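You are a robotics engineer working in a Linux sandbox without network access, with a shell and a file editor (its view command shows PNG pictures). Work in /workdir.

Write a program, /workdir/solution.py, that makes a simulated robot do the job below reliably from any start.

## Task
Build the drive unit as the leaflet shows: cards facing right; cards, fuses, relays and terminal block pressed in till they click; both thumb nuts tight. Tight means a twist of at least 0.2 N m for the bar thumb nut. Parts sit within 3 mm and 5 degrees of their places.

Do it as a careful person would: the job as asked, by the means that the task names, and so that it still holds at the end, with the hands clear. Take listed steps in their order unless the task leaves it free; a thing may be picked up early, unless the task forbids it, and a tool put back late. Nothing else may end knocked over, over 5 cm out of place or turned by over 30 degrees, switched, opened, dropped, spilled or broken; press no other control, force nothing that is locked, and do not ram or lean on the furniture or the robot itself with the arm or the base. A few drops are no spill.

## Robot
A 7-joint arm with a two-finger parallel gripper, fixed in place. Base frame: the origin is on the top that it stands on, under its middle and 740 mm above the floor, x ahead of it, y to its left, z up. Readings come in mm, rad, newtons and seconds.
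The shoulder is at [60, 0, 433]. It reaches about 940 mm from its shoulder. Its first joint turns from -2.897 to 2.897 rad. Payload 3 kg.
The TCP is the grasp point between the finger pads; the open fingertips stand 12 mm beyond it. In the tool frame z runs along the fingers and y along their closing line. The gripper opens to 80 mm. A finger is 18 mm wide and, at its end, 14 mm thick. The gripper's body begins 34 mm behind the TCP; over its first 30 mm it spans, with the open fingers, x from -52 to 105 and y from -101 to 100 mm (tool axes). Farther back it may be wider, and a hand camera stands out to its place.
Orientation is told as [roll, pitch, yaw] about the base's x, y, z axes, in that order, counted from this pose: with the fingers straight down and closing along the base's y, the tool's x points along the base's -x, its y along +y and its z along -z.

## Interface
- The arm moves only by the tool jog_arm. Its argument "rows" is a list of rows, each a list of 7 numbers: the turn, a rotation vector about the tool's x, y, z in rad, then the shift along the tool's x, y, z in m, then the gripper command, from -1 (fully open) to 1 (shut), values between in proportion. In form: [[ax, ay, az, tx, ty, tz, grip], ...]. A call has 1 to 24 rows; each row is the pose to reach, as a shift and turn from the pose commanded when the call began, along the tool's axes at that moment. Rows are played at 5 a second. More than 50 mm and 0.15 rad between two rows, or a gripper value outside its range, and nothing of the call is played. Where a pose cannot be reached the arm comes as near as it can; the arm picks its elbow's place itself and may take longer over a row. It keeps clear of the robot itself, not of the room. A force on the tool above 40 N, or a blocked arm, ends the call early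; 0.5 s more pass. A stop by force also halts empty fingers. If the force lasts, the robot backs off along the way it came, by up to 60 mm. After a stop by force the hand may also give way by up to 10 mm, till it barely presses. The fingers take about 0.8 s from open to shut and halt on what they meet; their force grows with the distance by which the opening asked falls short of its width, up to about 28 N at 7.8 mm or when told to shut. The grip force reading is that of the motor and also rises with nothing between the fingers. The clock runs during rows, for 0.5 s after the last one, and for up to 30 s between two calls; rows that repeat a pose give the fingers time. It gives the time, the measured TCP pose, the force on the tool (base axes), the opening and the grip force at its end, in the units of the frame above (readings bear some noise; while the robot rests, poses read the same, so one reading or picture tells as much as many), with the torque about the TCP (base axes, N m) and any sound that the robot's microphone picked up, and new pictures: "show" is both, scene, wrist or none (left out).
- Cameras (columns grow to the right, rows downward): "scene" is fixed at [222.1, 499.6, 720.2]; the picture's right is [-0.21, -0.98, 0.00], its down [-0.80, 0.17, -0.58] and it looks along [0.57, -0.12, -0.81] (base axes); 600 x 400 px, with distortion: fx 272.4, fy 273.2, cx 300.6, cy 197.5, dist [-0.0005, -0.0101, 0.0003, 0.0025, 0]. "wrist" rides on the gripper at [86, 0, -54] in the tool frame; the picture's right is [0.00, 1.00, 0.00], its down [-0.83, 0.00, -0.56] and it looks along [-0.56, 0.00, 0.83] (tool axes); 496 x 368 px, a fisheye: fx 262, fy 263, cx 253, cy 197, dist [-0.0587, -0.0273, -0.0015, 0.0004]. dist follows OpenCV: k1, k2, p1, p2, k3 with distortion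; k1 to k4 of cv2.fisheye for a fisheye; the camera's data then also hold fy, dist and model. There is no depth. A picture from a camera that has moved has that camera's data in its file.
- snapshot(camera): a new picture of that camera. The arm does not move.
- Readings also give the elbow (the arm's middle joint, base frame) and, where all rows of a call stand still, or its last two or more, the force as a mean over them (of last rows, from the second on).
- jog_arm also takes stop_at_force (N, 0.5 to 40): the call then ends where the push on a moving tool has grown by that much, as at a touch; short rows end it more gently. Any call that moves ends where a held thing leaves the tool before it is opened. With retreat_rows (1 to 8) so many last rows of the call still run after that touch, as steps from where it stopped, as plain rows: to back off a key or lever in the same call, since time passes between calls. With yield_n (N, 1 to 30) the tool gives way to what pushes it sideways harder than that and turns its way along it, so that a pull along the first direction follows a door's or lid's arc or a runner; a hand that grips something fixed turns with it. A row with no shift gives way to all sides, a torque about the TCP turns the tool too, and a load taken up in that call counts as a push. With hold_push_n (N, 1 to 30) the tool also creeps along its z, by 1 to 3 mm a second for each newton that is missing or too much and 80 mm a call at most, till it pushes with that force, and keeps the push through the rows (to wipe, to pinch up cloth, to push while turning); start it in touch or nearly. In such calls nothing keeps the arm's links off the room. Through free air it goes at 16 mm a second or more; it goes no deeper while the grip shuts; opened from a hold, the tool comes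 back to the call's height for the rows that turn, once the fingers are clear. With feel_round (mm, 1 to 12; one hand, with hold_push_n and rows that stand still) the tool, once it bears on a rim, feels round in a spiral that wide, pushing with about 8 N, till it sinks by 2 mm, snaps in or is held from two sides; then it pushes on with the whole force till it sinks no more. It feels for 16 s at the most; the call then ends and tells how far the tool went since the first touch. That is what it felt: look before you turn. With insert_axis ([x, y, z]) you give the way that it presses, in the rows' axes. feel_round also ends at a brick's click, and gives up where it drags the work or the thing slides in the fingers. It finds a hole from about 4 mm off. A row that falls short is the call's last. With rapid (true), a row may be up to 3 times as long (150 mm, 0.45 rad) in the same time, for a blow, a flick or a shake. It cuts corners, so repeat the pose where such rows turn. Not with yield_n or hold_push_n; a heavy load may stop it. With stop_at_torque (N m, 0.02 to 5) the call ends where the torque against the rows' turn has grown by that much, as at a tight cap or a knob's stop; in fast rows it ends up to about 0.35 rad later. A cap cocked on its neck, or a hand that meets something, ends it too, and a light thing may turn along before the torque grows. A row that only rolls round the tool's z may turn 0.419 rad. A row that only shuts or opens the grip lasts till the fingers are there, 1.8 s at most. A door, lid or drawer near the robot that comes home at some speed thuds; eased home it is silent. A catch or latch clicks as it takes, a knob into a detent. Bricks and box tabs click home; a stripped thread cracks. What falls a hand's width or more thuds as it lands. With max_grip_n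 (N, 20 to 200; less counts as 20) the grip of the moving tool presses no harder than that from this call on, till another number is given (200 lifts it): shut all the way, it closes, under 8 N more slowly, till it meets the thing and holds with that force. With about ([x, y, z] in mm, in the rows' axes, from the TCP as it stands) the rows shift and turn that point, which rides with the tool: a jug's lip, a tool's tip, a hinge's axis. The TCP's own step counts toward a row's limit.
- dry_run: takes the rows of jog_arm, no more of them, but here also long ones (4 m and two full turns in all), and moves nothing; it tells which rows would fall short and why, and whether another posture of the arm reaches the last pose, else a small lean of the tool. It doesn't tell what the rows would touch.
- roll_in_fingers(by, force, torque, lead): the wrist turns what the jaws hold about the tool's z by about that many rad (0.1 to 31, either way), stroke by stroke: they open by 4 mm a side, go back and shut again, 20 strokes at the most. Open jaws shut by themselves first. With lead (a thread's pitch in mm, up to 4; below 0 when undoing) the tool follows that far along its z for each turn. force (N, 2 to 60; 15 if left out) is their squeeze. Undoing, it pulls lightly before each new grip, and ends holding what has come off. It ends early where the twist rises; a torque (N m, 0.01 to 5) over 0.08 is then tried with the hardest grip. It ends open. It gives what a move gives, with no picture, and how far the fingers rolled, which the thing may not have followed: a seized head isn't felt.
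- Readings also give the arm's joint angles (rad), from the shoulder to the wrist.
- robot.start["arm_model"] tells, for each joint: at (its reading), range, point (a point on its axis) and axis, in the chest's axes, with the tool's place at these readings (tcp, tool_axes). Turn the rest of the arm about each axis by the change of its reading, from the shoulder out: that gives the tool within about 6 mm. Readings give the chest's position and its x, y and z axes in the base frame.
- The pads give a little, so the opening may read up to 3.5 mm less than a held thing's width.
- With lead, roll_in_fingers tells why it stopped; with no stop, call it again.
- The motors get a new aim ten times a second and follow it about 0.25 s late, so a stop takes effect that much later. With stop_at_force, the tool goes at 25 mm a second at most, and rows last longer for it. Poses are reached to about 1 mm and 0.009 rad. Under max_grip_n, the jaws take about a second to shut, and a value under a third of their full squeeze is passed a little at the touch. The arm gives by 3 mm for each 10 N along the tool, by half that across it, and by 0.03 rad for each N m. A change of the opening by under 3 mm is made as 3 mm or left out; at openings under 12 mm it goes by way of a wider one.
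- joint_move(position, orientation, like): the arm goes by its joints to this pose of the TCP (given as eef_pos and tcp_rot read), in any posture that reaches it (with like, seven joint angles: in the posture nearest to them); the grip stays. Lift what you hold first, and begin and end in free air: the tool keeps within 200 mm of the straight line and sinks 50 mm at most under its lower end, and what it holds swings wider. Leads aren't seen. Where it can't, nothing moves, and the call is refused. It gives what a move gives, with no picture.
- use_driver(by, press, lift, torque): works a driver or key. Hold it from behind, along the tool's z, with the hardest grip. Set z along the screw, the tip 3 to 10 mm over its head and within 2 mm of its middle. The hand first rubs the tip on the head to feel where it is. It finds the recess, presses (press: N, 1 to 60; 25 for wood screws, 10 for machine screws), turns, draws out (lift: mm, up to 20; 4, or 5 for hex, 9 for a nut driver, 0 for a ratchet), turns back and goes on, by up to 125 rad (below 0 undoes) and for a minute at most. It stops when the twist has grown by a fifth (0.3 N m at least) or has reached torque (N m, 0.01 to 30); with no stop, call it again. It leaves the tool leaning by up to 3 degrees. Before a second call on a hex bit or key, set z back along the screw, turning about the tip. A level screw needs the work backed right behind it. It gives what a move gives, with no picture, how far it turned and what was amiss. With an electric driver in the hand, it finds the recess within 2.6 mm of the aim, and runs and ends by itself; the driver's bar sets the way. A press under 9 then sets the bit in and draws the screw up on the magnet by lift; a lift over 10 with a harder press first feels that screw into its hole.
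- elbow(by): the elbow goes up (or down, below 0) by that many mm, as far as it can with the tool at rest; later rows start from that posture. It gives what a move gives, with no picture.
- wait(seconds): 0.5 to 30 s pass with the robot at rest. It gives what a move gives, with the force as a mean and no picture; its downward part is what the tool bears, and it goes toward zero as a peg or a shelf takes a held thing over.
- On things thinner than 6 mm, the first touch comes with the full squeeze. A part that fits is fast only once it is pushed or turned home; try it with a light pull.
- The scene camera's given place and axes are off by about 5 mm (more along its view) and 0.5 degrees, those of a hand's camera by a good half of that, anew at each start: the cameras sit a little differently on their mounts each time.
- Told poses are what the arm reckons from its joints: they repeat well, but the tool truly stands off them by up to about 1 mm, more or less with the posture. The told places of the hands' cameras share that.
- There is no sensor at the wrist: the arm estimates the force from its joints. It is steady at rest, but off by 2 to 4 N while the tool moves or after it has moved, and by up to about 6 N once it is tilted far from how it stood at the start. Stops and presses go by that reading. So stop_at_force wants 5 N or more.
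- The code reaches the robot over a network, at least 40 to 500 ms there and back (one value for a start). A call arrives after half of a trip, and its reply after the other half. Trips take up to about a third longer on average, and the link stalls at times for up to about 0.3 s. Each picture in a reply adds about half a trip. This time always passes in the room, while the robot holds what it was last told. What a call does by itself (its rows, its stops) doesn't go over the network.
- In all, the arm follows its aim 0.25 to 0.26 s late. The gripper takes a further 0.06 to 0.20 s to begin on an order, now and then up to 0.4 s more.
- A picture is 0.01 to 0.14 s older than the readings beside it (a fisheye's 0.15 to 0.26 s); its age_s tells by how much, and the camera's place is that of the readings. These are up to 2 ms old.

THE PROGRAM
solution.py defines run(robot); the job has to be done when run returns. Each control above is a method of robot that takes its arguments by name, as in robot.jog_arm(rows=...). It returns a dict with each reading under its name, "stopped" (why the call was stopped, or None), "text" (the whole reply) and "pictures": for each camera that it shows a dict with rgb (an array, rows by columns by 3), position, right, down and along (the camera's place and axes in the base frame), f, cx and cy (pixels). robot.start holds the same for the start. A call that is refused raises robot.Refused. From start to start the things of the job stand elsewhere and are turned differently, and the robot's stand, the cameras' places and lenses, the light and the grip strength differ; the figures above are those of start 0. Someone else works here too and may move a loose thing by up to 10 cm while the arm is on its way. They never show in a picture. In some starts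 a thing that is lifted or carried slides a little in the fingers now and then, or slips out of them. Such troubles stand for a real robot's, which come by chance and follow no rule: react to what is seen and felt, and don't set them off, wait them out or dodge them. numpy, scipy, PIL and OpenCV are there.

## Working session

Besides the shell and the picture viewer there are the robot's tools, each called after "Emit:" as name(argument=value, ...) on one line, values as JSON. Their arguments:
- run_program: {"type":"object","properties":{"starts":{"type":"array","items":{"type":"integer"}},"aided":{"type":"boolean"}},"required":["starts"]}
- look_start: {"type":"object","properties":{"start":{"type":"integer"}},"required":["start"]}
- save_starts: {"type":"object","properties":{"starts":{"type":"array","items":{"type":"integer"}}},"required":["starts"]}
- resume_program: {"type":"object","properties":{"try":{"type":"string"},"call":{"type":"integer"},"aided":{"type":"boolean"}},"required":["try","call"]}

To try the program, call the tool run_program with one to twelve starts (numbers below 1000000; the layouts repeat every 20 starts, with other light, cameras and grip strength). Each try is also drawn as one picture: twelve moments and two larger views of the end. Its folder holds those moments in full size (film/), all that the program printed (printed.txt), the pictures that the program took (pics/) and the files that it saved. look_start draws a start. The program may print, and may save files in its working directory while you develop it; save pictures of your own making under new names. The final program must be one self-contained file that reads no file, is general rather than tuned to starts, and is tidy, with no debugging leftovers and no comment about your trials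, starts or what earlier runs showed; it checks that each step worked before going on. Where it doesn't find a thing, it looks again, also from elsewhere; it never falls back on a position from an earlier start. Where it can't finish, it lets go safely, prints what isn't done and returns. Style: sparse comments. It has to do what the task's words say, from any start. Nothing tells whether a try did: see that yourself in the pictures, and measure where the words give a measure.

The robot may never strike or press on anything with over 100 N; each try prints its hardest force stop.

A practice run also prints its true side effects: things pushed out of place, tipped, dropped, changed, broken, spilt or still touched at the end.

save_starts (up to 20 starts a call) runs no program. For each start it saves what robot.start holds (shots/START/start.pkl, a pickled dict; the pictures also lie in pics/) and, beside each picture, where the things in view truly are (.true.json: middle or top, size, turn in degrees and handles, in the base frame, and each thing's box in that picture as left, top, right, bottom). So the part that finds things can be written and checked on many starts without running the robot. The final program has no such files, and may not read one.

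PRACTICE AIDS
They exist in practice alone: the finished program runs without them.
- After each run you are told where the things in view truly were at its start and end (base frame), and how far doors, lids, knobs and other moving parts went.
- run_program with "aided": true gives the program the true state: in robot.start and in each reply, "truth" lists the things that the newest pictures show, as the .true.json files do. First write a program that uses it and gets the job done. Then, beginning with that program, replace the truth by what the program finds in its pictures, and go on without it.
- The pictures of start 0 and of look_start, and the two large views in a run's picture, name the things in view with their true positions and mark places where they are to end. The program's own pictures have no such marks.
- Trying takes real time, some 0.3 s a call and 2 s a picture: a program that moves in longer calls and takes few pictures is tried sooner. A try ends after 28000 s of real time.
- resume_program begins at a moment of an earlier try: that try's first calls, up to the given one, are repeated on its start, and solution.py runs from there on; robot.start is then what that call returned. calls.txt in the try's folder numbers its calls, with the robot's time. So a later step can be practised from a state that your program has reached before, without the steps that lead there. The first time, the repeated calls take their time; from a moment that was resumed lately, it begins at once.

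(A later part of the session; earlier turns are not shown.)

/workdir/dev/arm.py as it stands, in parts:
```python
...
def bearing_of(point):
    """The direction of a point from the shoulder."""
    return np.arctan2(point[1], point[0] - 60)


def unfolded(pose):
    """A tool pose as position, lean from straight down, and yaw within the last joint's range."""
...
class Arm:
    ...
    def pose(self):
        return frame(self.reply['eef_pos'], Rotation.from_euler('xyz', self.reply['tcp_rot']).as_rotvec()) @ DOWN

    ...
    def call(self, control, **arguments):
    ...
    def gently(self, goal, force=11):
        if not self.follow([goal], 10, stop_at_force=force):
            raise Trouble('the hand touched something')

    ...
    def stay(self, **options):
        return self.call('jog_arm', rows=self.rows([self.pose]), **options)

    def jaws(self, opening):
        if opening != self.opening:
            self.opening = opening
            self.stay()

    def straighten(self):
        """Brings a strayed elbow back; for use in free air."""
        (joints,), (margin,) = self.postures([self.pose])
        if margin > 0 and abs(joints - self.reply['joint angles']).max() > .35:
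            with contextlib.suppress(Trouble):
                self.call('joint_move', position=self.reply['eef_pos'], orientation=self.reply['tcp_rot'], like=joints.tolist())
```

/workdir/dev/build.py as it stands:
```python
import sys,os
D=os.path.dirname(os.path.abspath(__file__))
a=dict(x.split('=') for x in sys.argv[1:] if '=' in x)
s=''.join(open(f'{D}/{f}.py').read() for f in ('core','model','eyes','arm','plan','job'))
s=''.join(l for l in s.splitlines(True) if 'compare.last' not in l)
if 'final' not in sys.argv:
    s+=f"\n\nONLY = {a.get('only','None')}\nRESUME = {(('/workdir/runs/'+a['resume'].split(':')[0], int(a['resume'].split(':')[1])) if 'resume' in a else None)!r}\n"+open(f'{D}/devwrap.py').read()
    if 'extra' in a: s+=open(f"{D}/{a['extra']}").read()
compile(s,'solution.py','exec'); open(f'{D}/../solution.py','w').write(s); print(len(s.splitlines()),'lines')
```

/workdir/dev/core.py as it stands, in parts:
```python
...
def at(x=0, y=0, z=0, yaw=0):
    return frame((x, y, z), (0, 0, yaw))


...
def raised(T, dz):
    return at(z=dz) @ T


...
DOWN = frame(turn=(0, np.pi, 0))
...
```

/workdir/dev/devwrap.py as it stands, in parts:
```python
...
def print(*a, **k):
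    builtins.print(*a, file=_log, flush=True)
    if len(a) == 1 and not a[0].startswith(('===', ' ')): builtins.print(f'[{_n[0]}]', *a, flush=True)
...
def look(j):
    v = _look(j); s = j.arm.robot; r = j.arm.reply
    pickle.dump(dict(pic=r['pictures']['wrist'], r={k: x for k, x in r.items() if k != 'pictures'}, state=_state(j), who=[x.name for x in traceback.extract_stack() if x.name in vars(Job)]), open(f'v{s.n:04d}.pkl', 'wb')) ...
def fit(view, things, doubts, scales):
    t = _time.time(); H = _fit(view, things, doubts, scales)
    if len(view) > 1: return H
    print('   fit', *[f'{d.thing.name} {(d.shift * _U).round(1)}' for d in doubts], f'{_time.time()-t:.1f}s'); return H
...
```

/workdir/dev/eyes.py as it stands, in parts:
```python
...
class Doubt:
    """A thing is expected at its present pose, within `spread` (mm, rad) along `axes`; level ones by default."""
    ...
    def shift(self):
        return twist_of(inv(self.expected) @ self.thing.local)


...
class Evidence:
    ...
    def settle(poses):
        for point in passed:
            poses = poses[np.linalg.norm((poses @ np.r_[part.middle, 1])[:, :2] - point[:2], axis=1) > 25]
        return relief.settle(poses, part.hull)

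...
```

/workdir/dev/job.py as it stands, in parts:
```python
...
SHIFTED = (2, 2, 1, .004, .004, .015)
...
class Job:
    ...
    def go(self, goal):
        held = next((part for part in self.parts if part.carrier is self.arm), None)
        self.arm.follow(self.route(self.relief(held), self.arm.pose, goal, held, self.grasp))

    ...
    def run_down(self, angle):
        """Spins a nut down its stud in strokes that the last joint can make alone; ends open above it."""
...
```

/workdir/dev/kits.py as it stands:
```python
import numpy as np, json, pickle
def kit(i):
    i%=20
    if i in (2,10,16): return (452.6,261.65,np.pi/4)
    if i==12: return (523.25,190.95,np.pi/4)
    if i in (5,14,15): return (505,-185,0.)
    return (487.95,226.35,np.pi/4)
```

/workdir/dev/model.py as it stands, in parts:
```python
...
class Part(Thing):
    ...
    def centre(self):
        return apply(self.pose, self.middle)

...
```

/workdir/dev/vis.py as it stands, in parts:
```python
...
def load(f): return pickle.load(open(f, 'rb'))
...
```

```bash
cd /workdir/runs; grep -v "^   fit\|truth\|grasp None\| dry \|^   like\|colour" 027_start111/log.txt | sed -n '/=== part 15/,$p' | grep -A70 "tighten.go" | cut -c1-230 | awk '!/\.roll 1 /' | cut -c1-220 | head -40; cd ../dev; python3 - <<'E'
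from lib import *
import glob
for r in sorted(glob.glob('../runs/022*')+glob.glob('../runs/026*')):
    out=[]
    for f in sorted(glob.glob(r+'/v*.pkl'))[-14:]:
        d=load(f)
        if d['who'][-2] in('tighten',):
            tcp=np.array(d['r']['eef_pos']); t=[t for t in d['r'].get('truth',[]) if 'nut' in t['name'] and np.linalg.norm(t['centre'][:2]-tcp[:2])<20]
            if t: out.append((f[-8:-4],t[0]['centre'][2],{k:v for k,v in t[0].items() if 'turn' in k or 'yaw' in k}.popitem()[1]))
    print(r[8:],out)
E
```

```text
599 1044s tighten.go 7 tcp [ 58.1  18.3 148.9] F [-0.6  1.1  0.2] w 37.8 q [ 0.6  0.5 -0.   2.2  0.   0.4  0. ] T [-0.05 -0.2  -0.01] 
600 1045s advance.tighten 4 tcp [ 58.1  18.1 148.6] F [-0.9  0.3  0.6] w 37.8 T [ 0.03 -0.18 -0.02] 
601 1046s advance.tighten 1 tcp [ 58.   18.6 148.9] F [ 1.3 -1.9  1.9] w 37.8 T [0.1  0.18 0.  ] 
602 1047s advance.tighten 1 tcp [ 57.9  18.1 148.8] F [ 1.2 -0.2  1.5] w 37.8 T [ 0.02  0.12 -0.11] 
603 1048s advance.tighten 1 tcp [ 58.   18.3 148.8] F [0.3 0.4 1.8] w 37.8 T [-0.12 -0.03  0.09] 
604 1048s advance.tighten 1 tcp [ 57.9  18.1 148.7] F [0.9 0.2 0. ] w 37.8 T [-0.19  0.05  0.05] 
605 1049s look.look 1 tcp [ 57.9  18.2 148.7] F [0.8 0.1 0. ] w 37.8 T [-0.18  0.05  0.05] 
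606 1051s advance.tighten 1 tcp [ 58.3  18.9 145.5] F [0.3 0.6 0.6] w 37.8 T [ 0.02 -0.31 -0.07] 
607 1053s advance.tighten 3 tcp [ 57.5  19.1 123.5] F [-0.8 -0.2  0.9] w 37.8 T [-0.04 -0.15 -0.2 ] 
608 1054s advance.tighten 1 tcp [ 57.6  18.8 123.7] F [ 0.1 -1.3  0.7] w 24.6 T [-0.06 -0.14 -0.19] 
   twists 0.0075 [0] [0.16 0.8  4.98]
609 1061s tighten.run_down roll tcp [ 56.   16.8 123.2] F [-0.5 -0.5  0.5] w 38.9 T [ 0.2  -0.07 -0.09] fingers rolled: 2.286|strokes: 2
610 1065s tighten.run_down 15 tcp [ 56.2  16.5 123.3] F [0.6 0.8 0.3] w 38.9 T [-0.04  0.11 -0.04] 
611 1074s tighten.run_down roll tcp [ 56.3  18.  122.7] F [-0.8 -0.3  0.9] w 39.5 T [ 0.01 -0.15 -0.16] fingers rolled: 4.014|strokes: 2
612 1078s tighten.run_down 14 tcp [ 56.5  17.5 122.7] F [ 0.3 -0.6  1.2] w 39.5 T [-0.05 -0.13  0.04] 
613 1087s tighten.run_down roll tcp [ 56.3  18.6 122.2] F [-1.4  0.   1.8] w 39.3 T [ 0.19 -0.23 -0.05] fingers rolled: 4.102|strokes: 2
614 1090s tighten.run_down 14 tcp [ 56.4  18.2 121.9] F [-1.7 -0.3  1.8] w 39.3 T [ 0.15 -0.11 -0.13] 
615 1100s tighten.run_down roll tcp [ 56.3  17.9 121.5] F [-0.9  1.2  0.1] w 39.9 T [ 0.1  -0.07  0.05] fingers rolled: 4.119|strokes: 2
616 1104s tighten.run_down 14 tcp [ 55.9  18.  121.6] F [-0.7  0.9  1.3] w 39.9 T [ 0.19 -0.15 -0.04] 
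617 1113s tighten.run_down roll tcp [ 56.   18.2 120.8] F [-0.6  0.2 -0.5] w 38.9 T [ 0.04 -0.02 -0.13] fingers rolled: 4.102|strokes: 2
618 1116s tighten.run_down 14 tcp [ 56.   18.  121.1] F [-0.7  0.7  2.1] w 38.9 T [ 0.23 -0.13 -0.2 ] 
619 1126s tighten.run_down roll tcp [ 56.5  17.7 120.7] F [-0.1  0.6 -0.1] w 38.9 T [ 0.08 -0.04 -0.06] fingers rolled: 4.119|strokes: 2
620 1129s tighten.run_down 14 tcp [ 57.   17.7 120. ] F [-1.1 -0.6  1.7] w 38.9 T [ 0.14 -0.01 -0.16] 
621 1138s tighten.run_down roll tcp [ 56.3  18.4 120.4] F [-1.4  0.6 -0. ] w 38.9 T [-0.08 -0.05 -0.11] fingers rolled: 4.119|strokes: 2
622 1141s tighten.run_down 14 tcp [ 55.7  17.9 120.6] F [0.1 0.3 1.6] w 38.9 T [-0.02 -0.05  0.06] 
623 1151s tighten.run_down roll tcp [ 56.5  17.3 120.2] F [-2.3 -0.  -0.2] w 39.1 T [ 0.12 -0.11 -0.12] fingers rolled: 4.136|strokes: 2
624 1154s tighten.run_down 14 tcp [ 56.3  17.1 119.5] F [-1.7 -0.8  0.3] w 39.1 T [ 0.19 -0.03 -0.15] 
625 1164s tighten.run_down roll tcp [ 56.4  18.3 118.9] F [-0.3  0.8  0.3] w 39.3 T [-0.04 -0.17  0.  ] fingers rolled: 4.119|strokes: 2
626 1167s tighten.run_down 14 tcp [ 56.2  18.  119.1] F [-0.8 -0.2  0.1] w 39.3 T [-0.07  0.05 -0.12] 
627 1185s tighten.run_down roll tcp [ 56.5  17.9 118.5] F [-1.1  0.4  2.2] w 39.9 T [ 0.02 -0.06 -0.11] fingers rolled: 3.334|strokes: 3|stopped: the twist at the wrist rose to the torque asked for
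628 1186s tighten.run_down 1 tcp [ 56.1  18.1 140.6] F [-0.8 -1.3 -0.2] w 39.9 T [ 0.17  0.06 -0.13] 
629 1187s advance.tighten 3 tcp [ 56.6  18.3 140.3] F [-1.5  0.2  1.2] w 39.9 T [ 0.12 -0.08 -0.03] 
630 1188s advance.tighten 1 tcp [ 56.6  18.  140.2] F [-1.  -0.1  0.1] w 39.9 T [ 0.07 -0.14 -0.1 ] 
631 1189s advance.tighten 1 tcp [ 56.6  17.9 140.1] F [-0.4  0.6  0.7] w 39.9 T [ 0.13 -0.12  0.17] 
632 1190s advance.tighten 1 tcp [ 56.6  18.  140. ] F [-0.  -0.4  1.3] w 39.9 T [ 0.08 -0.01 -0.29] 
633 1190s advance.tighten 1 tcp [ 56.4  17.6 141.4] F [-1.5  0.6  1.3] w 39.9 T [ 0.17 -0.24  0.13] 
634 1191s look.look 1 tcp [ 56.4  17.9 141.2] F [-1.4  0.6  1.1] w 39.9 T [ 0.17 -0.23  0.13] 
635 1194s advance.tighten 1 tcp [ 57.6  18.6 139.9] F [-0.9  0.4  1.2] w 39.9 T [0.17 0.02 0.13] 
636 1195s advance.tighten 3 tcp [ 57.1  19.1 117.7] F [-1.  -0.3  1.3] w 39.9 T [ 0.17 -0.2   0.09] 
637 1196s advance.tighten 1 tcp [ 57.8  19.  118. ] F [-1.7 -0.1  0.9] w 39.9 T [ 0.24 -0.28  0.11] 
022_start21 [('0554', 108.0, 23.0), ('0657', 108.0, 24.0)]
022_start22 [('0536', 108.0, 75.0), ('0623', 108.0, 25.0)]
022_start23 [('0542', 108.0, 27.0), ('0641', 108.0, 27.0)]
022_start25 [('0541', 108.0, -23.0), ('0634', 108.0, -24.0)]
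022_start27 []
022_start28 [('0570', 108.0, 24.0), ('0672', 108.0, 21.0)]
022_start32 [('0535', 108.0, 25.0), ('0621', 108.0, 24.0)]
022_start34 [('0533', 108.0, -17.0), ('0632', 108.0, -19.0)]
026_start60 [('1032', 114.0, 45.0), ('1063', 108.0, 23.0)]
026_start62 [('0741', 114.0, 45.0), ('0774', 108.0, 29.0), ('0826', 114.0, 45.0), ('0857', 108.0, 24.0)]
026_start65 [('1125', 114.0, -5.0), ('1154', 108.0, -1.0)]
026_start67 [('0923', 114.0, 45.0), ('0953', 108.0, 22.0)]
026_start72 []
026_start74 [('0753', 114.0, -1.0), ('0784', 108.0, -19.0), ('0857', 114.0, 0.0), ('0888', 108.0, -19.0)]
```

```bash
cd /workdir/dev; cat devwrap.py | head -70; cat > x7.py <<'E'

# angle against torque
def tighten(j, nut):
    arm = j.arm; arm.jaws(38)
    j.go(at(*nut.centre[:2], nut.centre[2] + 35, bearing_of(nut.centre)) @ DOWN); arm.straighten(); arm.roll(-3.1 - arm.wrist)
    fit([j.look()], j.things, [Doubt(j.chassis, SHIFTED), Doubt(nut, (.5, .5, 3, .005, .005, .01))], (4, 2, 1))
    goal = at(*nut.pose[:3, 3], unfolded(arm.pose)[6]) @ at(z=18.5) @ DOWN
    arm.settle(raised(goal, 22), 1.8); arm.gently(goal); arm.settle(goal, .7)
    def angle():
        r = arm.stay(show='wrist'); t = [t for t in r.get('truth', []) if 'nut' in t['name'] and np.linalg.norm(np.array(t['middle'] if 'middle' in t else t['centre'])[:2] - r['eef_pos'][:2]) < 20]
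        return t and [v for k, v in t[0].items() if 'turn' in k][0]
    def roll(by, torque):
        r = arm.call('roll_in_fingers', by=by, force=25, torque=torque, lead=1); arm.opening = arm.width; arm.jaws(max(arm.width, 38)); return r
    for _ in range(14):
        r = roll(1.7 - arm.wrist, .05); arm.roll(-3.1 - arm.wrist)
        if r['stopped']: break
    out = [(.05, angle(), r['stopped'][:24])]
    for q in ((.1, .15, .2, .25, .3, .35, .4, .5, .6, .8) if nut is j.parts[14] else (.25, .25, .25, .4, .4, .4, .6, .6)):
        r = roll(2, q); arm.roll(-3.1 - arm.wrist); out.append((q, angle(), round(r['fingers rolled'], 2), (r['stopped'] or '')[-12:], 'crack' in r['text']))
    print('NUT', out)
    nut.local = nut.seat; arm.shift((0, 0, 25))
Job.tighten = tighten
E
python3 build.py "only=[13,14,15]" extra=x7.py
```

```text
# ================================================================ DEV ONLY
import pickle, time as _time, os, sys, traceback
np.set_printoptions(suppress=True, precision=2, linewidth=250); _U = np.array([1, 1, 1, 1e3, 1e3, 1e3])
import builtins
_log = open('log.txt', 'w')
def print(*a, **k):
    builtins.print(*a, file=_log, flush=True)
    if len(a) == 1 and not a[0].startswith(('===', ' ')): builtins.print(f'[{_n[0]}]', *a, flush=True)
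_n = [0]
_skip = ('time', 'eef_pos', 'tcp_rot', 'ft_force', 'ft_torque', 'grip_width', 'finger_force', 'joint angles', 'elbow', 'chest position', 'chest axes', "joints allow a turn about the tool's z of", 'mean force')
class _Spy:
    def __init__(s, robot): s._r = robot; s.Refused = robot.Refused; s.start = robot.start; s.n = 0; s.job = None; s.t0 = _time.time(); s.log = open('states.pkl', 'wb')
    def __getattr__(s, name):
        def f(**kw):
            s.n += 1; _n[0] = s.n; t = _time.time()
            try: r = getattr(s._r, name)(**kw)
            except s.Refused as e: print(s.n, name, 'REFUSED', e); raise
            if name == 'dry_run': print(s.n, 'dry', r['text'][:200].replace('\n', '|'), f'{_time.time()-t:.1f}s'); return r
            j = s.job; K = inv(j.chassis.pose); who = [x.name for x in traceback.extract_stack()[:-1] if x.name in vars(Job)]
            extra = '|'.join(l for l in r['text'].split('\n') if l.split(':')[0] not in _skip and 'picture' not in l and 'stops so far' not in l)
            held = [p for p in j.parts if p.carrier is j.arm]; old = j.arm.reply; j.arm.reply = r
            where = ('seat', (twist_of(inv(j.chassis.pose @ held[0].seat) @ held[0].pose) * _U).round(1)) if held else ('tcp', apply(K, r['eef_pos']).round(1))
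            print(s.n, f"{r['time']:.0f}s", '.'.join(who[-2:]), name[:4] if name != 'jog_arm' else len(kw['rows']), *where, 'F', (K[:3, :3] @ r['ft_force']).round(1), 'w', r['grip_width'],
                  *(['q', np.round(r['joint angles'], 1)] if who and who[-1] in ('go', 'withdraw') else []), *(['T', np.round(r['ft_torque'], 2)] if 'tighten' in who else []), extra[:330], flush=True)
            T = [t for t in r.get('truth', []) if 'centre' in t]
            if who and who[-1] in ('tighten', 'run_down') and T: t = min(T, key=lambda t: np.linalg.norm(np.subtract(t['centre'], r['eef_pos']))); print('   nut', t['centre'], t['yaw'])
            if who and who[-1] in ('recover', 'look') and ('recover' in who or 'hunt' in who) and T: print('   truth', [(t['name'], t['centre'], t['yaw'], t.get('tilt')) for t in T if min(np.linalg.norm(apply(p.pose, p.hull.mean(0)) - t['centre']) for p in j.parts) > 12])
            j.arm.reply = old; pickle.dump(dict(_state(j), n=s.n), s.log); s.log.flush()
            return r
        return f
def _all(j): return [j.board, j.chassis, *j.parts]
def _state(j): return dict(flags=[(p.lost, p.leaning, p.blocked) for p in j.parts], mount=j.mount, things=[('arm' if t.carrier is j.arm else _all(j).index(t.carrier) if t.carrier else None, t.local) for t in _all(j)], opening=j.arm.opening, grasp=j.grasp and (j.grasp.pose, j.grasp.width), doubt=j.grip_doubt and (_all(j).index(j.grip_doubt.thing), j.grip_doubt.expected, j.grip_doubt.information))
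_likeness = Evidence.likeness
def likeness(*a):
    r = _likeness(*a)
    if sys._getframe(1).f_code.co_name == 'confirm': print('   colour', round(r, 2))
    return r
Evidence.likeness = likeness
_look, _fit, _support, _choose = Job.look, fit, support, Job.choose_grasp
def look(j):
    v = _look(j); s = j.arm.robot; r = j.arm.reply
    pickle.dump(dict(pic=r['pictures']['wrist'], r={k: x for k, x in r.items() if k != 'pictures'}, state=_state(j), who=[x.name for x in traceback.extract_stack() if x.name in vars(Job)]), open(f'v{s.n:04d}.pkl', 'wb')); return v
def fit(view, things, doubts, scales):
    t = _time.time(); H = _fit(view, things, doubts, scales)
    if len(view) > 1: return H
    print('   fit', *[f'{d.thing.name} {(d.shift * _U).round(1)}' for d in doubts], f'{_time.time()-t:.1f}s'); return H
def support(view, others, thing, *a):
    r = _support(view, others, thing, *a); print('   like', thing.name, (r * 100).round().astype(int)); return r
def choose(j, part, *a, **k):
    g = _choose(j, part, *a, **k); print('   grasp', g and (Rotation.from_matrix((g.pose @ inv(DOWN))[:3, :3]).as_euler('ZXY', degrees=True).round(), g.pose[:3, 3].round(1), g.width)); return g
Job.look, Job.choose_grasp = look, choose
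_init, _install, _find, _cal = Job.__init__, Job.install, Job.find_kit, Job.calibrate
def init(j, robot):
    _init(j, robot); robot.job = j
def find(j):
    if not RESUME: return _find(j)
    st = _resumed(); j.mount = st['mount']; j.arm.opening = st['opening']; j.arm.robot.n = st['n']
    for t, (c, l) in zip(_all(j), st['things']): t.carrier, t.local = (None if c is None else j.arm if c == 'arm' else _all(j)[c]), l
    for p, f in zip(j.parts, st.get('flags', ())): p.lost, p.leaning, p.blocked = f
    if st['grasp']:
        j.grasp = Grasp(*st['grasp']); j.grip_doubt = Doubt(_all(j)[st['doubt'][0]], np.ones(6)); j.grip_doubt.expected, j.grip_doubt.information = st['doubt'][1:]
    if 'experiment' in globals(): experiment(j); raise Trouble('experiment over')
def _resumed():
    f = open(RESUME[0] + '/states.pkl', 'rb'); last = None
    with contextlib.suppress(EOFError):
        while True:
            st = pickle.load(f)
            if st['n'] > RESUME[1]: return dict(st, n=RESUME[1], opening=last["opening"])
1679 lines
```

Emit:
run_program(starts=[111,113,114], aided=true)

```text
start 111: the program crashed; ended at 153 s after 82 calls; force stops 0; side effects: none; picture: runs/028_start111/film.png
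truly, at the start (base frame, mm): smoothing capacitor middle [571.0, 433.0, 32.0], turned 45.0 degrees; cooling fan middle [624.0, 486.0, 33.0], turned 45.0 degrees; card clamp bar middle [576.0, 139.0, 20.0], turned 45.0 degrees; cartridge fuse middle [705.0, 292.0, 21.0], turned 45.0 degrees; cartridge fuse middle [751.0, 338.0, 21.0], turned 45.0 degrees; brake relay middle [659.0, 331.0, 26.0], turned 45.0 degrees; brake relay middle [701.0, 373.0, 26.0], turned 45.0 degrees; terminal block middle [627.0, 391.0, 20.0], turned 45.0 degrees; processor card middle [225.0, 45.0, 44.0], turned 45.0 degrees; axis driver card middle [264.0, 84.0, 44.0], turned 45.0 degrees; axis driver card middle [301.0, 121.0, 44.0], turned 45.0 degrees; axis driver card middle [308.0, -34.0, 44.0], turned 45.0 degrees; axis driver card middle [345.0, 3.0, 44.0], turned 45.0 degrees; axis driver card middle [382.0, 40.0, 44.0], turned 45.0 degrees; bar thumb nut middle [744.0, 416.0, 16.0], turned 45.0 degrees; bar thumb nut middle [698.0, 462.0, 16.0], turned 45.0 degrees
truly, at the end (base frame, mm): smoothing capacitor middle [571.0, 433.0, 32.0], turned 45.0 degrees; cooling fan middle [624.0, 487.0, 33.0], turned 45.0 degrees; card clamp bar middle [448.0, 212.0, 96.0], turned 45.0 degrees; brake relay middle [659.0, 331.0, 26.0], turned 45.0 degrees; brake relay middle [701.0, 373.0, 26.0], turned 45.0 degrees; terminal block middle [627.0, 391.0, 20.0], turned 45.0 degrees; processor card middle [225.0, 45.0, 44.0], turned 45.0 degrees; axis driver card middle [264.0, 84.0, 44.0], turned 45.0 degrees; axis driver card middle [301.0, 121.0, 44.0], turned 45.0 degrees; axis driver card middle [309.0, -34.0, 44.0], turned 45.0 degrees; axis driver card middle [345.0, 3.0, 44.0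], turned 45.0 degrees; axis driver card middle [382.0, 40.0, 44.0], turned 45.0 degrees; bar thumb nut middle [381.0, 145.0, 114.0], turned 25.0 degrees; bar thumb nut middle [698.0, 462.0, 16.0], turned 45.0 degrees; drive unit chassis middle [488.0, 226.0, 60.0], turned 45.0 degrees; drive kit board middle [496.0, 218.0, 12.0], turned 45.0 degrees
Traceback (most recent call last):
  File "solution.py", line 1656, in run
    _run(s); print(f'END real {_time.time()-s.t0:.0f}s cpu {_time.process_time():.0f}s')
    ~~~~^^^
  File "solution.py", line 1553, in run
    if part in left and job.install(part):
                        ~~~~~~~~~~~^^^^^^
  File "solution.py", line 1643, in install
    r = _install(j, part)
  File "solution.py", line 1520, in install
    fitted = self.advance(part)
  File "solution.py", line 1511, in advance
    self.tighten(part)
    ~~~~~~~~~~~~^^^^^^
  File "solution.py", line 1674, in tighten
    out = [(.05, angle(), r['stopped'][:24])]
                 ~~~~~^^
  File "solution.py", line 1668, in angle
    return t and [v for k, v in t[0].items() if 'turn' in k][0]
                 ~~~~~~~~~~~~~~~~~~~~~~~~~~~~~~~~~~~~~~~~~~~^^^
IndexError: list index out of range

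start 113: the program crashed; ended at 420 s after 92 calls; force stops 0; side effects: none; picture: runs/028_start113/film.png
truly, at the start (base frame, mm): smoothing capacitor middle [571.0, 434.0, 32.0], turned 45.0 degrees; cooling fan middle [624.0, 487.0, 33.0], turned 45.0 degrees; card clamp bar middle [576.0, 139.0, 20.0], turned 45.0 degrees; cartridge fuse middle [705.0, 292.0, 21.0], turned 45.0 degrees; cartridge fuse middle [751.0, 338.0, 21.0], turned 45.0 degrees; brake relay middle [659.0, 331.0, 26.0], turned 45.0 degrees; brake relay middle [701.0, 373.0, 26.0], turned 45.0 degrees; terminal block middle [627.0, 391.0, 20.0], turned 45.0 degrees; processor card middle [225.0, 45.0, 44.0], turned 45.0 degrees; axis driver card middle [264.0, 84.0, 44.0], turned 45.0 degrees; axis driver card middle [301.0, 121.0, 44.0], turned 45.0 degrees; axis driver card middle [309.0, -34.0, 44.0], turned 45.0 degrees; axis driver card middle [345.0, 3.0, 44.0], turned 45.0 degrees; axis driver card middle [382.0, 40.0, 44.0], turned 45.0 degrees; bar thumb nut middle [744.0, 416.0, 16.0], turned 45.0 degrees; bar thumb nut middle [698.0, 462.0, 16.0], turned 45.0 degrees
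truly, at the end (base frame, mm): smoothing capacitor middle [571.0, 434.0, 32.0], turned 45.0 degrees; cooling fan middle [624.0, 487.0, 33.0], turned 45.0 degrees; card clamp bar middle [448.0, 212.0, 96.0], turned 45.0 degrees; cartridge fuse middle [705.0, 292.0, 21.0], turned 45.0 degrees; cartridge fuse middle [751.0, 338.0, 21.0], turned 45.0 degrees; brake relay middle [659.0, 331.0, 26.0], turned 45.0 degrees; brake relay middle [701.0, 373.0, 26.0], turned 45.0 degrees; terminal block middle [627.0, 391.0, 20.0], turned 45.0 degrees; processor card middle [225.0, 45.0, 44.0], turned 45.0 degrees; axis driver card middle [264.0, 84.0, 44.0], turned 45.0 degrees; axis driver card middle [301.0, 121.0, 44.0], turned 45.0 degrees; axis driver card middle [309.0, -34.0, 44.0], turned 45.0 degrees; axis driver card middle [345.0, 3.0, 44.0], turned 45.0 degrees; axis driver card middle [382.0, 40.0, 44.0], turned 45.0 degrees; bar thumb nut middle [381.0, 145.0, 110.0], turned -75.0 degrees; bar thumb nut middle [698.0, 462.0, 16.0], turned 45.0 degrees
Traceback (most recent call last):
  File "solution.py", line 1656, in run
    _run(s); print(f'END real {_time.time()-s.t0:.0f}s cpu {_time.process_time():.0f}s')
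    ~~~~^^^
  File "solution.py", line 1553, in run
    if part in left and job.install(part):
                        ~~~~~~~~~~~^^^^^^
  File "solution.py", line 1643, in install
    r = _install(j, part)
  File "solution.py", line 1520, in install
    fitted = self.advance(part)
  File "solution.py", line 1511, in advance
    self.tighten(part)
    ~~~~~~~~~~~~^^^^^^
  File "solution.py", line 1674, in tighten
    out = [(.05, angle(), r['stopped'][:24])]
                 ~~~~~^^
  File "solution.py", line 1668, in angle
    return t and [v for k, v in t[0].items() if 'turn' in k][0]
                 ~~~~~~~~~~~~~~~~~~~~~~~~~~~~~~~~~~~~~~~~~~~^^^
IndexError: list index out of range

start 114: the program crashed; ended at 435 s after 102 calls; force stops 0; side effects: none; picture: runs/028_start114/film.png
truly, at the start (base frame, mm): smoothing capacitor middle [710.0, -97.0, 32.0], turned 0.0 degrees; cooling fan middle [785.0, -97.0, 33.0], turned 0.0 degrees; card clamp bar middle [505.0, -309.0, 20.0], turned 0.0 degrees; cartridge fuse middle [705.0, -292.0, 21.0], turned 0.0 degrees; cartridge fuse middle [770.0, -292.0, 21.0], turned 0.0 degrees; brake relay middle [700.0, -232.0, 26.0], turned 0.0 degrees; brake relay middle [760.0, -232.0, 26.0], turned 0.0 degrees; terminal block middle [720.0, -167.0, 20.0], turned 0.0 degrees; processor card middle [191.0, -127.0, 44.0], turned 0.0 degrees; axis driver card middle [246.0, -127.0, 44.0], turned 0.0 degrees; axis driver card middle [298.0, -127.0, 44.0], turned 0.0 degrees; axis driver card middle [194.0, -242.0, 44.0], turned 0.0 degrees; axis driver card middle [246.0, -242.0, 44.0], turned 0.0 degrees; axis driver card middle [298.0, -242.0, 44.0], turned 0.0 degrees; bar thumb nut middle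 [820.0, -232.0, 16.0], turned 0.0 degrees; bar thumb nut middle [820.0, -167.0, 16.0], turned 0.0 degrees
truly, at the end (base frame, mm): smoothing capacitor middle [710.0, -97.0, 32.0], turned 0.0 degrees; cooling fan middle [785.0, -97.0, 33.0], turned 0.0 degrees; card clamp bar middle [468.0, -167.0, 96.0], turned 0.0 degrees; cartridge fuse middle [705.0, -292.0, 21.0], turned 0.0 degrees; cartridge fuse middle [770.0, -292.0, 21.0], turned 0.0 degrees; brake relay middle [700.0, -232.0, 26.0], turned 0.0 degrees; brake relay middle [760.0, -232.0, 26.0], turned 0.0 degrees; terminal block middle [720.0, -167.0, 20.0], turned 0.0 degrees; processor card middle [191.0, -127.0, 44.0], turned 0.0 degrees; axis driver card middle [246.0, -127.0, 44.0], turned 0.0 degrees; axis driver card middle [298.0, -127.0, 44.0], turned 0.0 degrees; axis driver card middle [194.0, -242.0, 44.0], turned 0.0 degrees; axis driver card middle [246.0, -242.0, 44.0], turned 0.0 degrees; axis driver card middle [298.0, -242.0, 44.0], turned 0.0 degrees; bar thumb nut middle [372.0, -167.0, 110.0], turned 46.0 degrees; bar thumb nut middle [820.0, -167.0, 16.0], turned 0.0 degrees
Traceback (most recent call last):
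  File "solution.py", line 1656, in run
    _run(s); print(f'END real {_time.time()-s.t0:.0f}s cpu {_time.process_time():.0f}s')
    ~~~~^^^
  File "solution.py", line 1553, in run
    if part in left and job.install(part):
                        ~~~~~~~~~~~^^^^^^
  File "solution.py", line 1643, in install
    r = _install(j, part)
  File "solution.py", line 1520, in install
    fitted = self.advance(part)
  File "solution.py", line 1511, in advance
    self.tighten(part)
    ~~~~~~~~~~~~^^^^^^
  File "solution.py", line 1674, in tighten
    out = [(.05, angle(), r['stopped'][:24])]
                 ~~~~~^^
  File "solution.py", line 1668, in angle
    return t and [v for k, v in t[0].items() if 'turn' in k][0]
                 ~~~~~~~~~~~~~~~~~~~~~~~~~~~~~~~~~~~~~~~~~~~^^^
IndexError: list index out of range
```

```bash
cd /workdir/dev; cat > x7.py <<'E'

# angle against torque
def tighten(j, nut):
    arm = j.arm; arm.jaws(38)
    j.go(at(*nut.centre[:2], nut.centre[2] + 35, bearing_of(nut.centre)) @ DOWN); arm.straighten(); arm.roll(-3.1 - arm.wrist)
    def down():
        fit([j.look()], j.things, [Doubt(j.chassis, SHIFTED), Doubt(nut, (.5, .5, 3, .005, .005, .01))], (4, 2, 1))
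        goal = at(*nut.pose[:3, 3], unfolded(arm.pose)[6]) @ at(z=18.5) @ DOWN
        arm.settle(raised(goal, 22), 1.8); arm.gently(goal); arm.settle(goal, .7)
    def angle(r):
        t = [t for t in r.get('truth', []) if 'nut' in t['name'] and np.linalg.norm(np.array(t['centre'])[:2] - r['eef_pos'][:2]) < 20]
        return t[0]['yaw'] if t else np.nan
    def turn(a):
        r = arm.call('jog_arm', rows=[[0, 0, a, 0, 0, 0, arm.grip]], show='wrist'); return angle(r), r['ft_torque'][2], round(np.degrees(arm.wrist), 1), arm.width, r['finger_force']
    down(); j.run_down(60); nut.local = nut.seat
    arm.roll(-1 - arm.wrist); down(); print('NUT down', turn(.01))
    for rep in range(2):
        arm.jaws(0); arm.roll(-.9); arm.jaws(38); arm.roll(.9 - .2 * rep); arm.jaws(0)
        print('NUT run', [turn(.06) for _ in range(30)]); arm.jaws(38); arm.roll(-1 - arm.wrist)
    for q in (.25, .35, .5, .7):
        r = arm.call('roll_in_fingers', by=2, force=25, torque=q, lead=1); arm.opening = arm.width; arm.jaws(max(arm.width, 38)); arm.roll(-1 - arm.wrist)
        print('NUT roll', q, r['fingers rolled'], r['stopped'], 'crack' in r['text'], turn(.01))
    arm.shift((0, 0, 25))
Job.tighten = tighten
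E
python3 build.py "only=[13,14,15]" extra=x7.py; grep "NUT\|roll tcp" ../runs/028_start11[34]/log.txt | cut -c40-250 | tail -4
```

```text
1681 lines
vance.tighten roll tcp [-131.8   18.5  121.4] F [0.4 0.1 2.4] w 39.3 T [0.03 0.07 0.14] fingers rolled: 3.718|strokes: 6
vance.tighten roll tcp [-131.5   18.4  121.4] F [ 0.6 -1.9  0.5] w 39.3 T [0.28 0.1  0.08] fingers rolled: 3.7|strokes: 7
vance.tighten roll tcp [-132.1   18.6  120.6] F [ 0.3 -2.3  1.1] w 38.9 T [ 0.29 -0.04  0.08] fingers rolled: 3.997|strokes: 8
dvance.tighten roll tcp [-131.9   18.3  119.8] F [ 1.1 -0.1  1.4] w 39.3 T [0.08 0.11 0.  ] fingers rolled: 1.117|strokes: 3|stopped: the twist at the wrist rose to the torque asked for
```

Emit:
run_program(starts=[111,114,116], aided=true)

```text
start 111: the program ran to its end; ended at 792 s after 364 calls; force stops 0; side effects: none; picture: runs/029_start111/film.png
truly, at the start (base frame, mm): smoothing capacitor middle [571.0, 433.0, 32.0], turned 45.0 degrees; cooling fan middle [624.0, 486.0, 33.0], turned 45.0 degrees; card clamp bar middle [576.0, 139.0, 20.0], turned 45.0 degrees; cartridge fuse middle [705.0, 292.0, 21.0], turned 45.0 degrees; cartridge fuse middle [751.0, 338.0, 21.0], turned 45.0 degrees; brake relay middle [659.0, 331.0, 26.0], turned 45.0 degrees; brake relay middle [701.0, 373.0, 26.0], turned 45.0 degrees; terminal block middle [627.0, 391.0, 20.0], turned 45.0 degrees; processor card middle [225.0, 45.0, 44.0], turned 45.0 degrees; axis driver card middle [264.0, 84.0, 44.0], turned 45.0 degrees; axis driver card middle [301.0, 121.0, 44.0], turned 45.0 degrees; axis driver card middle [308.0, -34.0, 44.0], turned 45.0 degrees; axis driver card middle [345.0, 3.0, 44.0], turned 45.0 degrees; axis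 driver card middle [382.0, 40.0, 44.0], turned 45.0 degrees; bar thumb nut middle [744.0, 416.0, 16.0], turned 45.0 degrees; bar thumb nut middle [698.0, 462.0, 16.0], turned 45.0 degrees
truly, at the end (base frame, mm): cooling fan middle [624.0, 487.0, 33.0], turned 45.0 degrees; card clamp bar middle [448.0, 212.0, 96.0], turned 45.0 degrees; brake relay middle [659.0, 331.0, 26.0], turned 45.0 degrees; brake relay middle [702.0, 373.0, 26.0], turned 45.0 degrees; terminal block middle [627.0, 391.0, 20.0], turned 45.0 degrees; processor card middle [225.0, 46.0, 44.0], turned 45.0 degrees; axis driver card middle [264.0, 85.0, 44.0], turned 45.0 degrees; axis driver card middle [301.0, 121.0, 44.0], turned 45.0 degrees; axis driver card middle [308.0, -34.0, 44.0], turned 45.0 degrees; axis driver card middle [345.0, 3.0, 44.0], turned 45.0 degrees; axis driver card middle [382.0, 40.0, 44.0], turned 45.0 degrees; bar thumb nut middle [381.0, 145.0, 108.0], turned 21.0 degrees; bar thumb nut middle [516.0, 280.0, 108.0], turned 21.0 degrees; drive unit chassis middle [487.0, 226.0, 60.0], turned 45.0 degrees; drive kit board middle [496.0, 218.0, 12.0], turned 45.0 degrees; drive unit leaflet middle [265.0, 438.0, 133.0], turned 60.0 degrees
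[59] thumb nut: it slipped out of the fingers
[364] The drive unit is built.
[364] END real 970s cpu 46s

start 114: the program ran to its end; ended at 748 s after 335 calls; force stops 0; side effects: none; picture: runs/029_start114/film.png
truly, at the start (base frame, mm): smoothing capacitor middle [710.0, -97.0, 32.0], turned 0.0 degrees; cooling fan middle [785.0, -97.0, 33.0], turned 0.0 degrees; card clamp bar middle [505.0, -309.0, 20.0], turned 0.0 degrees; cartridge fuse middle [705.0, -292.0, 21.0], turned 0.0 degrees; cartridge fuse middle [770.0, -292.0, 21.0], turned 0.0 degrees; brake relay middle [700.0, -232.0, 26.0], turned 0.0 degrees; brake relay middle [760.0, -232.0, 26.0], turned 0.0 degrees; terminal block middle [720.0, -167.0, 20.0], turned 0.0 degrees; processor card middle [191.0, -127.0, 44.0], turned 0.0 degrees; axis driver card middle [246.0, -127.0, 44.0], turned 0.0 degrees; axis driver card middle [298.0, -127.0, 44.0], turned 0.0 degrees; axis driver card middle [194.0, -242.0, 44.0], turned 0.0 degrees; axis driver card middle [246.0, -242.0, 44.0], turned 0.0 degrees; axis driver card middle [298.0, -242.0, 44.0], turned 0.0 degrees; bar thumb nut middle [820.0, -232.0, 16.0], turned 0.0 degrees; bar thumb nut middle [820.0, -167.0, 16.0], turned 0.0 degrees
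truly, at the end (base frame, mm): smoothing capacitor middle [710.0, -97.0, 32.0], turned 0.0 degrees; card clamp bar middle [467.0, -167.0, 96.0], turned 0.0 degrees; cartridge fuse middle [705.0, -292.0, 21.0], turned 0.0 degrees; cartridge fuse middle [770.0, -292.0, 21.0], turned 0.0 degrees; brake relay middle [700.0, -232.0, 26.0], turned 0.0 degrees; brake relay middle [760.0, -232.0, 26.0], turned 0.0 degrees; terminal block middle [720.0, -167.0, 20.0], turned 0.0 degrees; processor card middle [191.0, -127.0, 44.0], turned 0.0 degrees; axis driver card middle [246.0, -127.0, 44.0], turned 0.0 degrees; axis driver card middle [298.0, -127.0, 44.0], turned 0.0 degrees; axis driver card middle [194.0, -242.0, 44.0], turned 0.0 degrees; axis driver card middle [246.0, -242.0, 44.0], turned 0.0 degrees; axis driver card middle [298.0, -242.0, 44.0], turned 0.0 degrees; bar thumb nut middle [371.0, -166.0, 108.0], turned -26.0 degrees; bar thumb nut middle [562.0, -166.0, 108.0], turned -26.0 degrees; drive unit chassis middle [504.0, -184.0, 60.0], turned 0.0 degrees
[335] The drive unit is built.
[335] END real 947s cpu 43s

start 116: the program ran to its end; ended at 708 s after 333 calls; force stops 0; side effects: none; picture: runs/029_start116/film.png
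truly, at the start (base frame, mm): smoothing capacitor middle [535.0, 469.0, 32.0], turned 45.0 degrees; cooling fan middle [588.0, 522.0, 33.0], turned 45.0 degrees; card clamp bar middle [540.0, 174.0, 20.0], turned 45.0 degrees; cartridge fuse middle [670.0, 327.0, 21.0], turned 45.0 degrees; cartridge fuse middle [716.0, 373.0, 21.0], turned 45.0 degrees; brake relay middle [624.0, 366.0, 26.0], turned 45.0 degrees; brake relay middle [666.0, 409.0, 26.0], turned 45.0 degrees; terminal block middle [592.0, 426.0, 20.0], turned 45.0 degrees; processor card middle [189.0, 81.0, 44.0], turned 45.0 degrees; axis driver card middle [229.0, 120.0, 44.0], turned 45.0 degrees; axis driver card middle [265.0, 156.0, 44.0], turned 45.0 degrees; axis driver card middle [273.0, 2.0, 44.0], turned 45.0 degrees; axis driver card middle [310.0, 38.0, 44.0], turned 45.0 degrees; axis driver card middle [347.0, 75.0, 44.0], turned 45.0 degrees; bar thumb nut middle [709.0, 451.0, 16.0], turned 45.0 degrees; bar thumb nut middle [663.0, 497.0, 16.0], turned 45.0 degrees
truly, at the end (base frame, mm): smoothing capacitor middle [535.0, 469.0, 32.0], turned 45.0 degrees; cooling fan middle [589.0, 522.0, 33.0], turned 45.0 degrees; card clamp bar middle [412.0, 246.0, 96.0], turned 45.0 degrees; cartridge fuse middle [670.0, 327.0, 21.0], turned 45.0 degrees; cartridge fuse middle [716.0, 373.0, 21.0], turned 45.0 degrees; brake relay middle [624.0, 366.0, 26.0], turned 45.0 degrees; brake relay middle [666.0, 408.0, 26.0], turned 45.0 degrees; terminal block middle [592.0, 426.0, 20.0], turned 45.0 degrees; processor card middle [190.0, 81.0, 44.0], turned 45.0 degrees; axis driver card middle [229.0, 120.0, 44.0], turned 45.0 degrees; axis driver card middle [266.0, 156.0, 44.0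], turned 45.0 degrees; axis driver card middle [273.0, 1.0, 44.0], turned 45.0 degrees; axis driver card middle [310.0, 38.0, 44.0], turned 45.0 degrees; axis driver card middle [347.0, 75.0, 44.0], turned 45.0 degrees; bar thumb nut middle [345.0, 179.0, 108.0], turned 10.0 degrees; bar thumb nut middle [480.0, 315.0, 108.0], turned 11.0 degrees
[333] The drive unit is built.
[333] END real 914s cpu 35s
```

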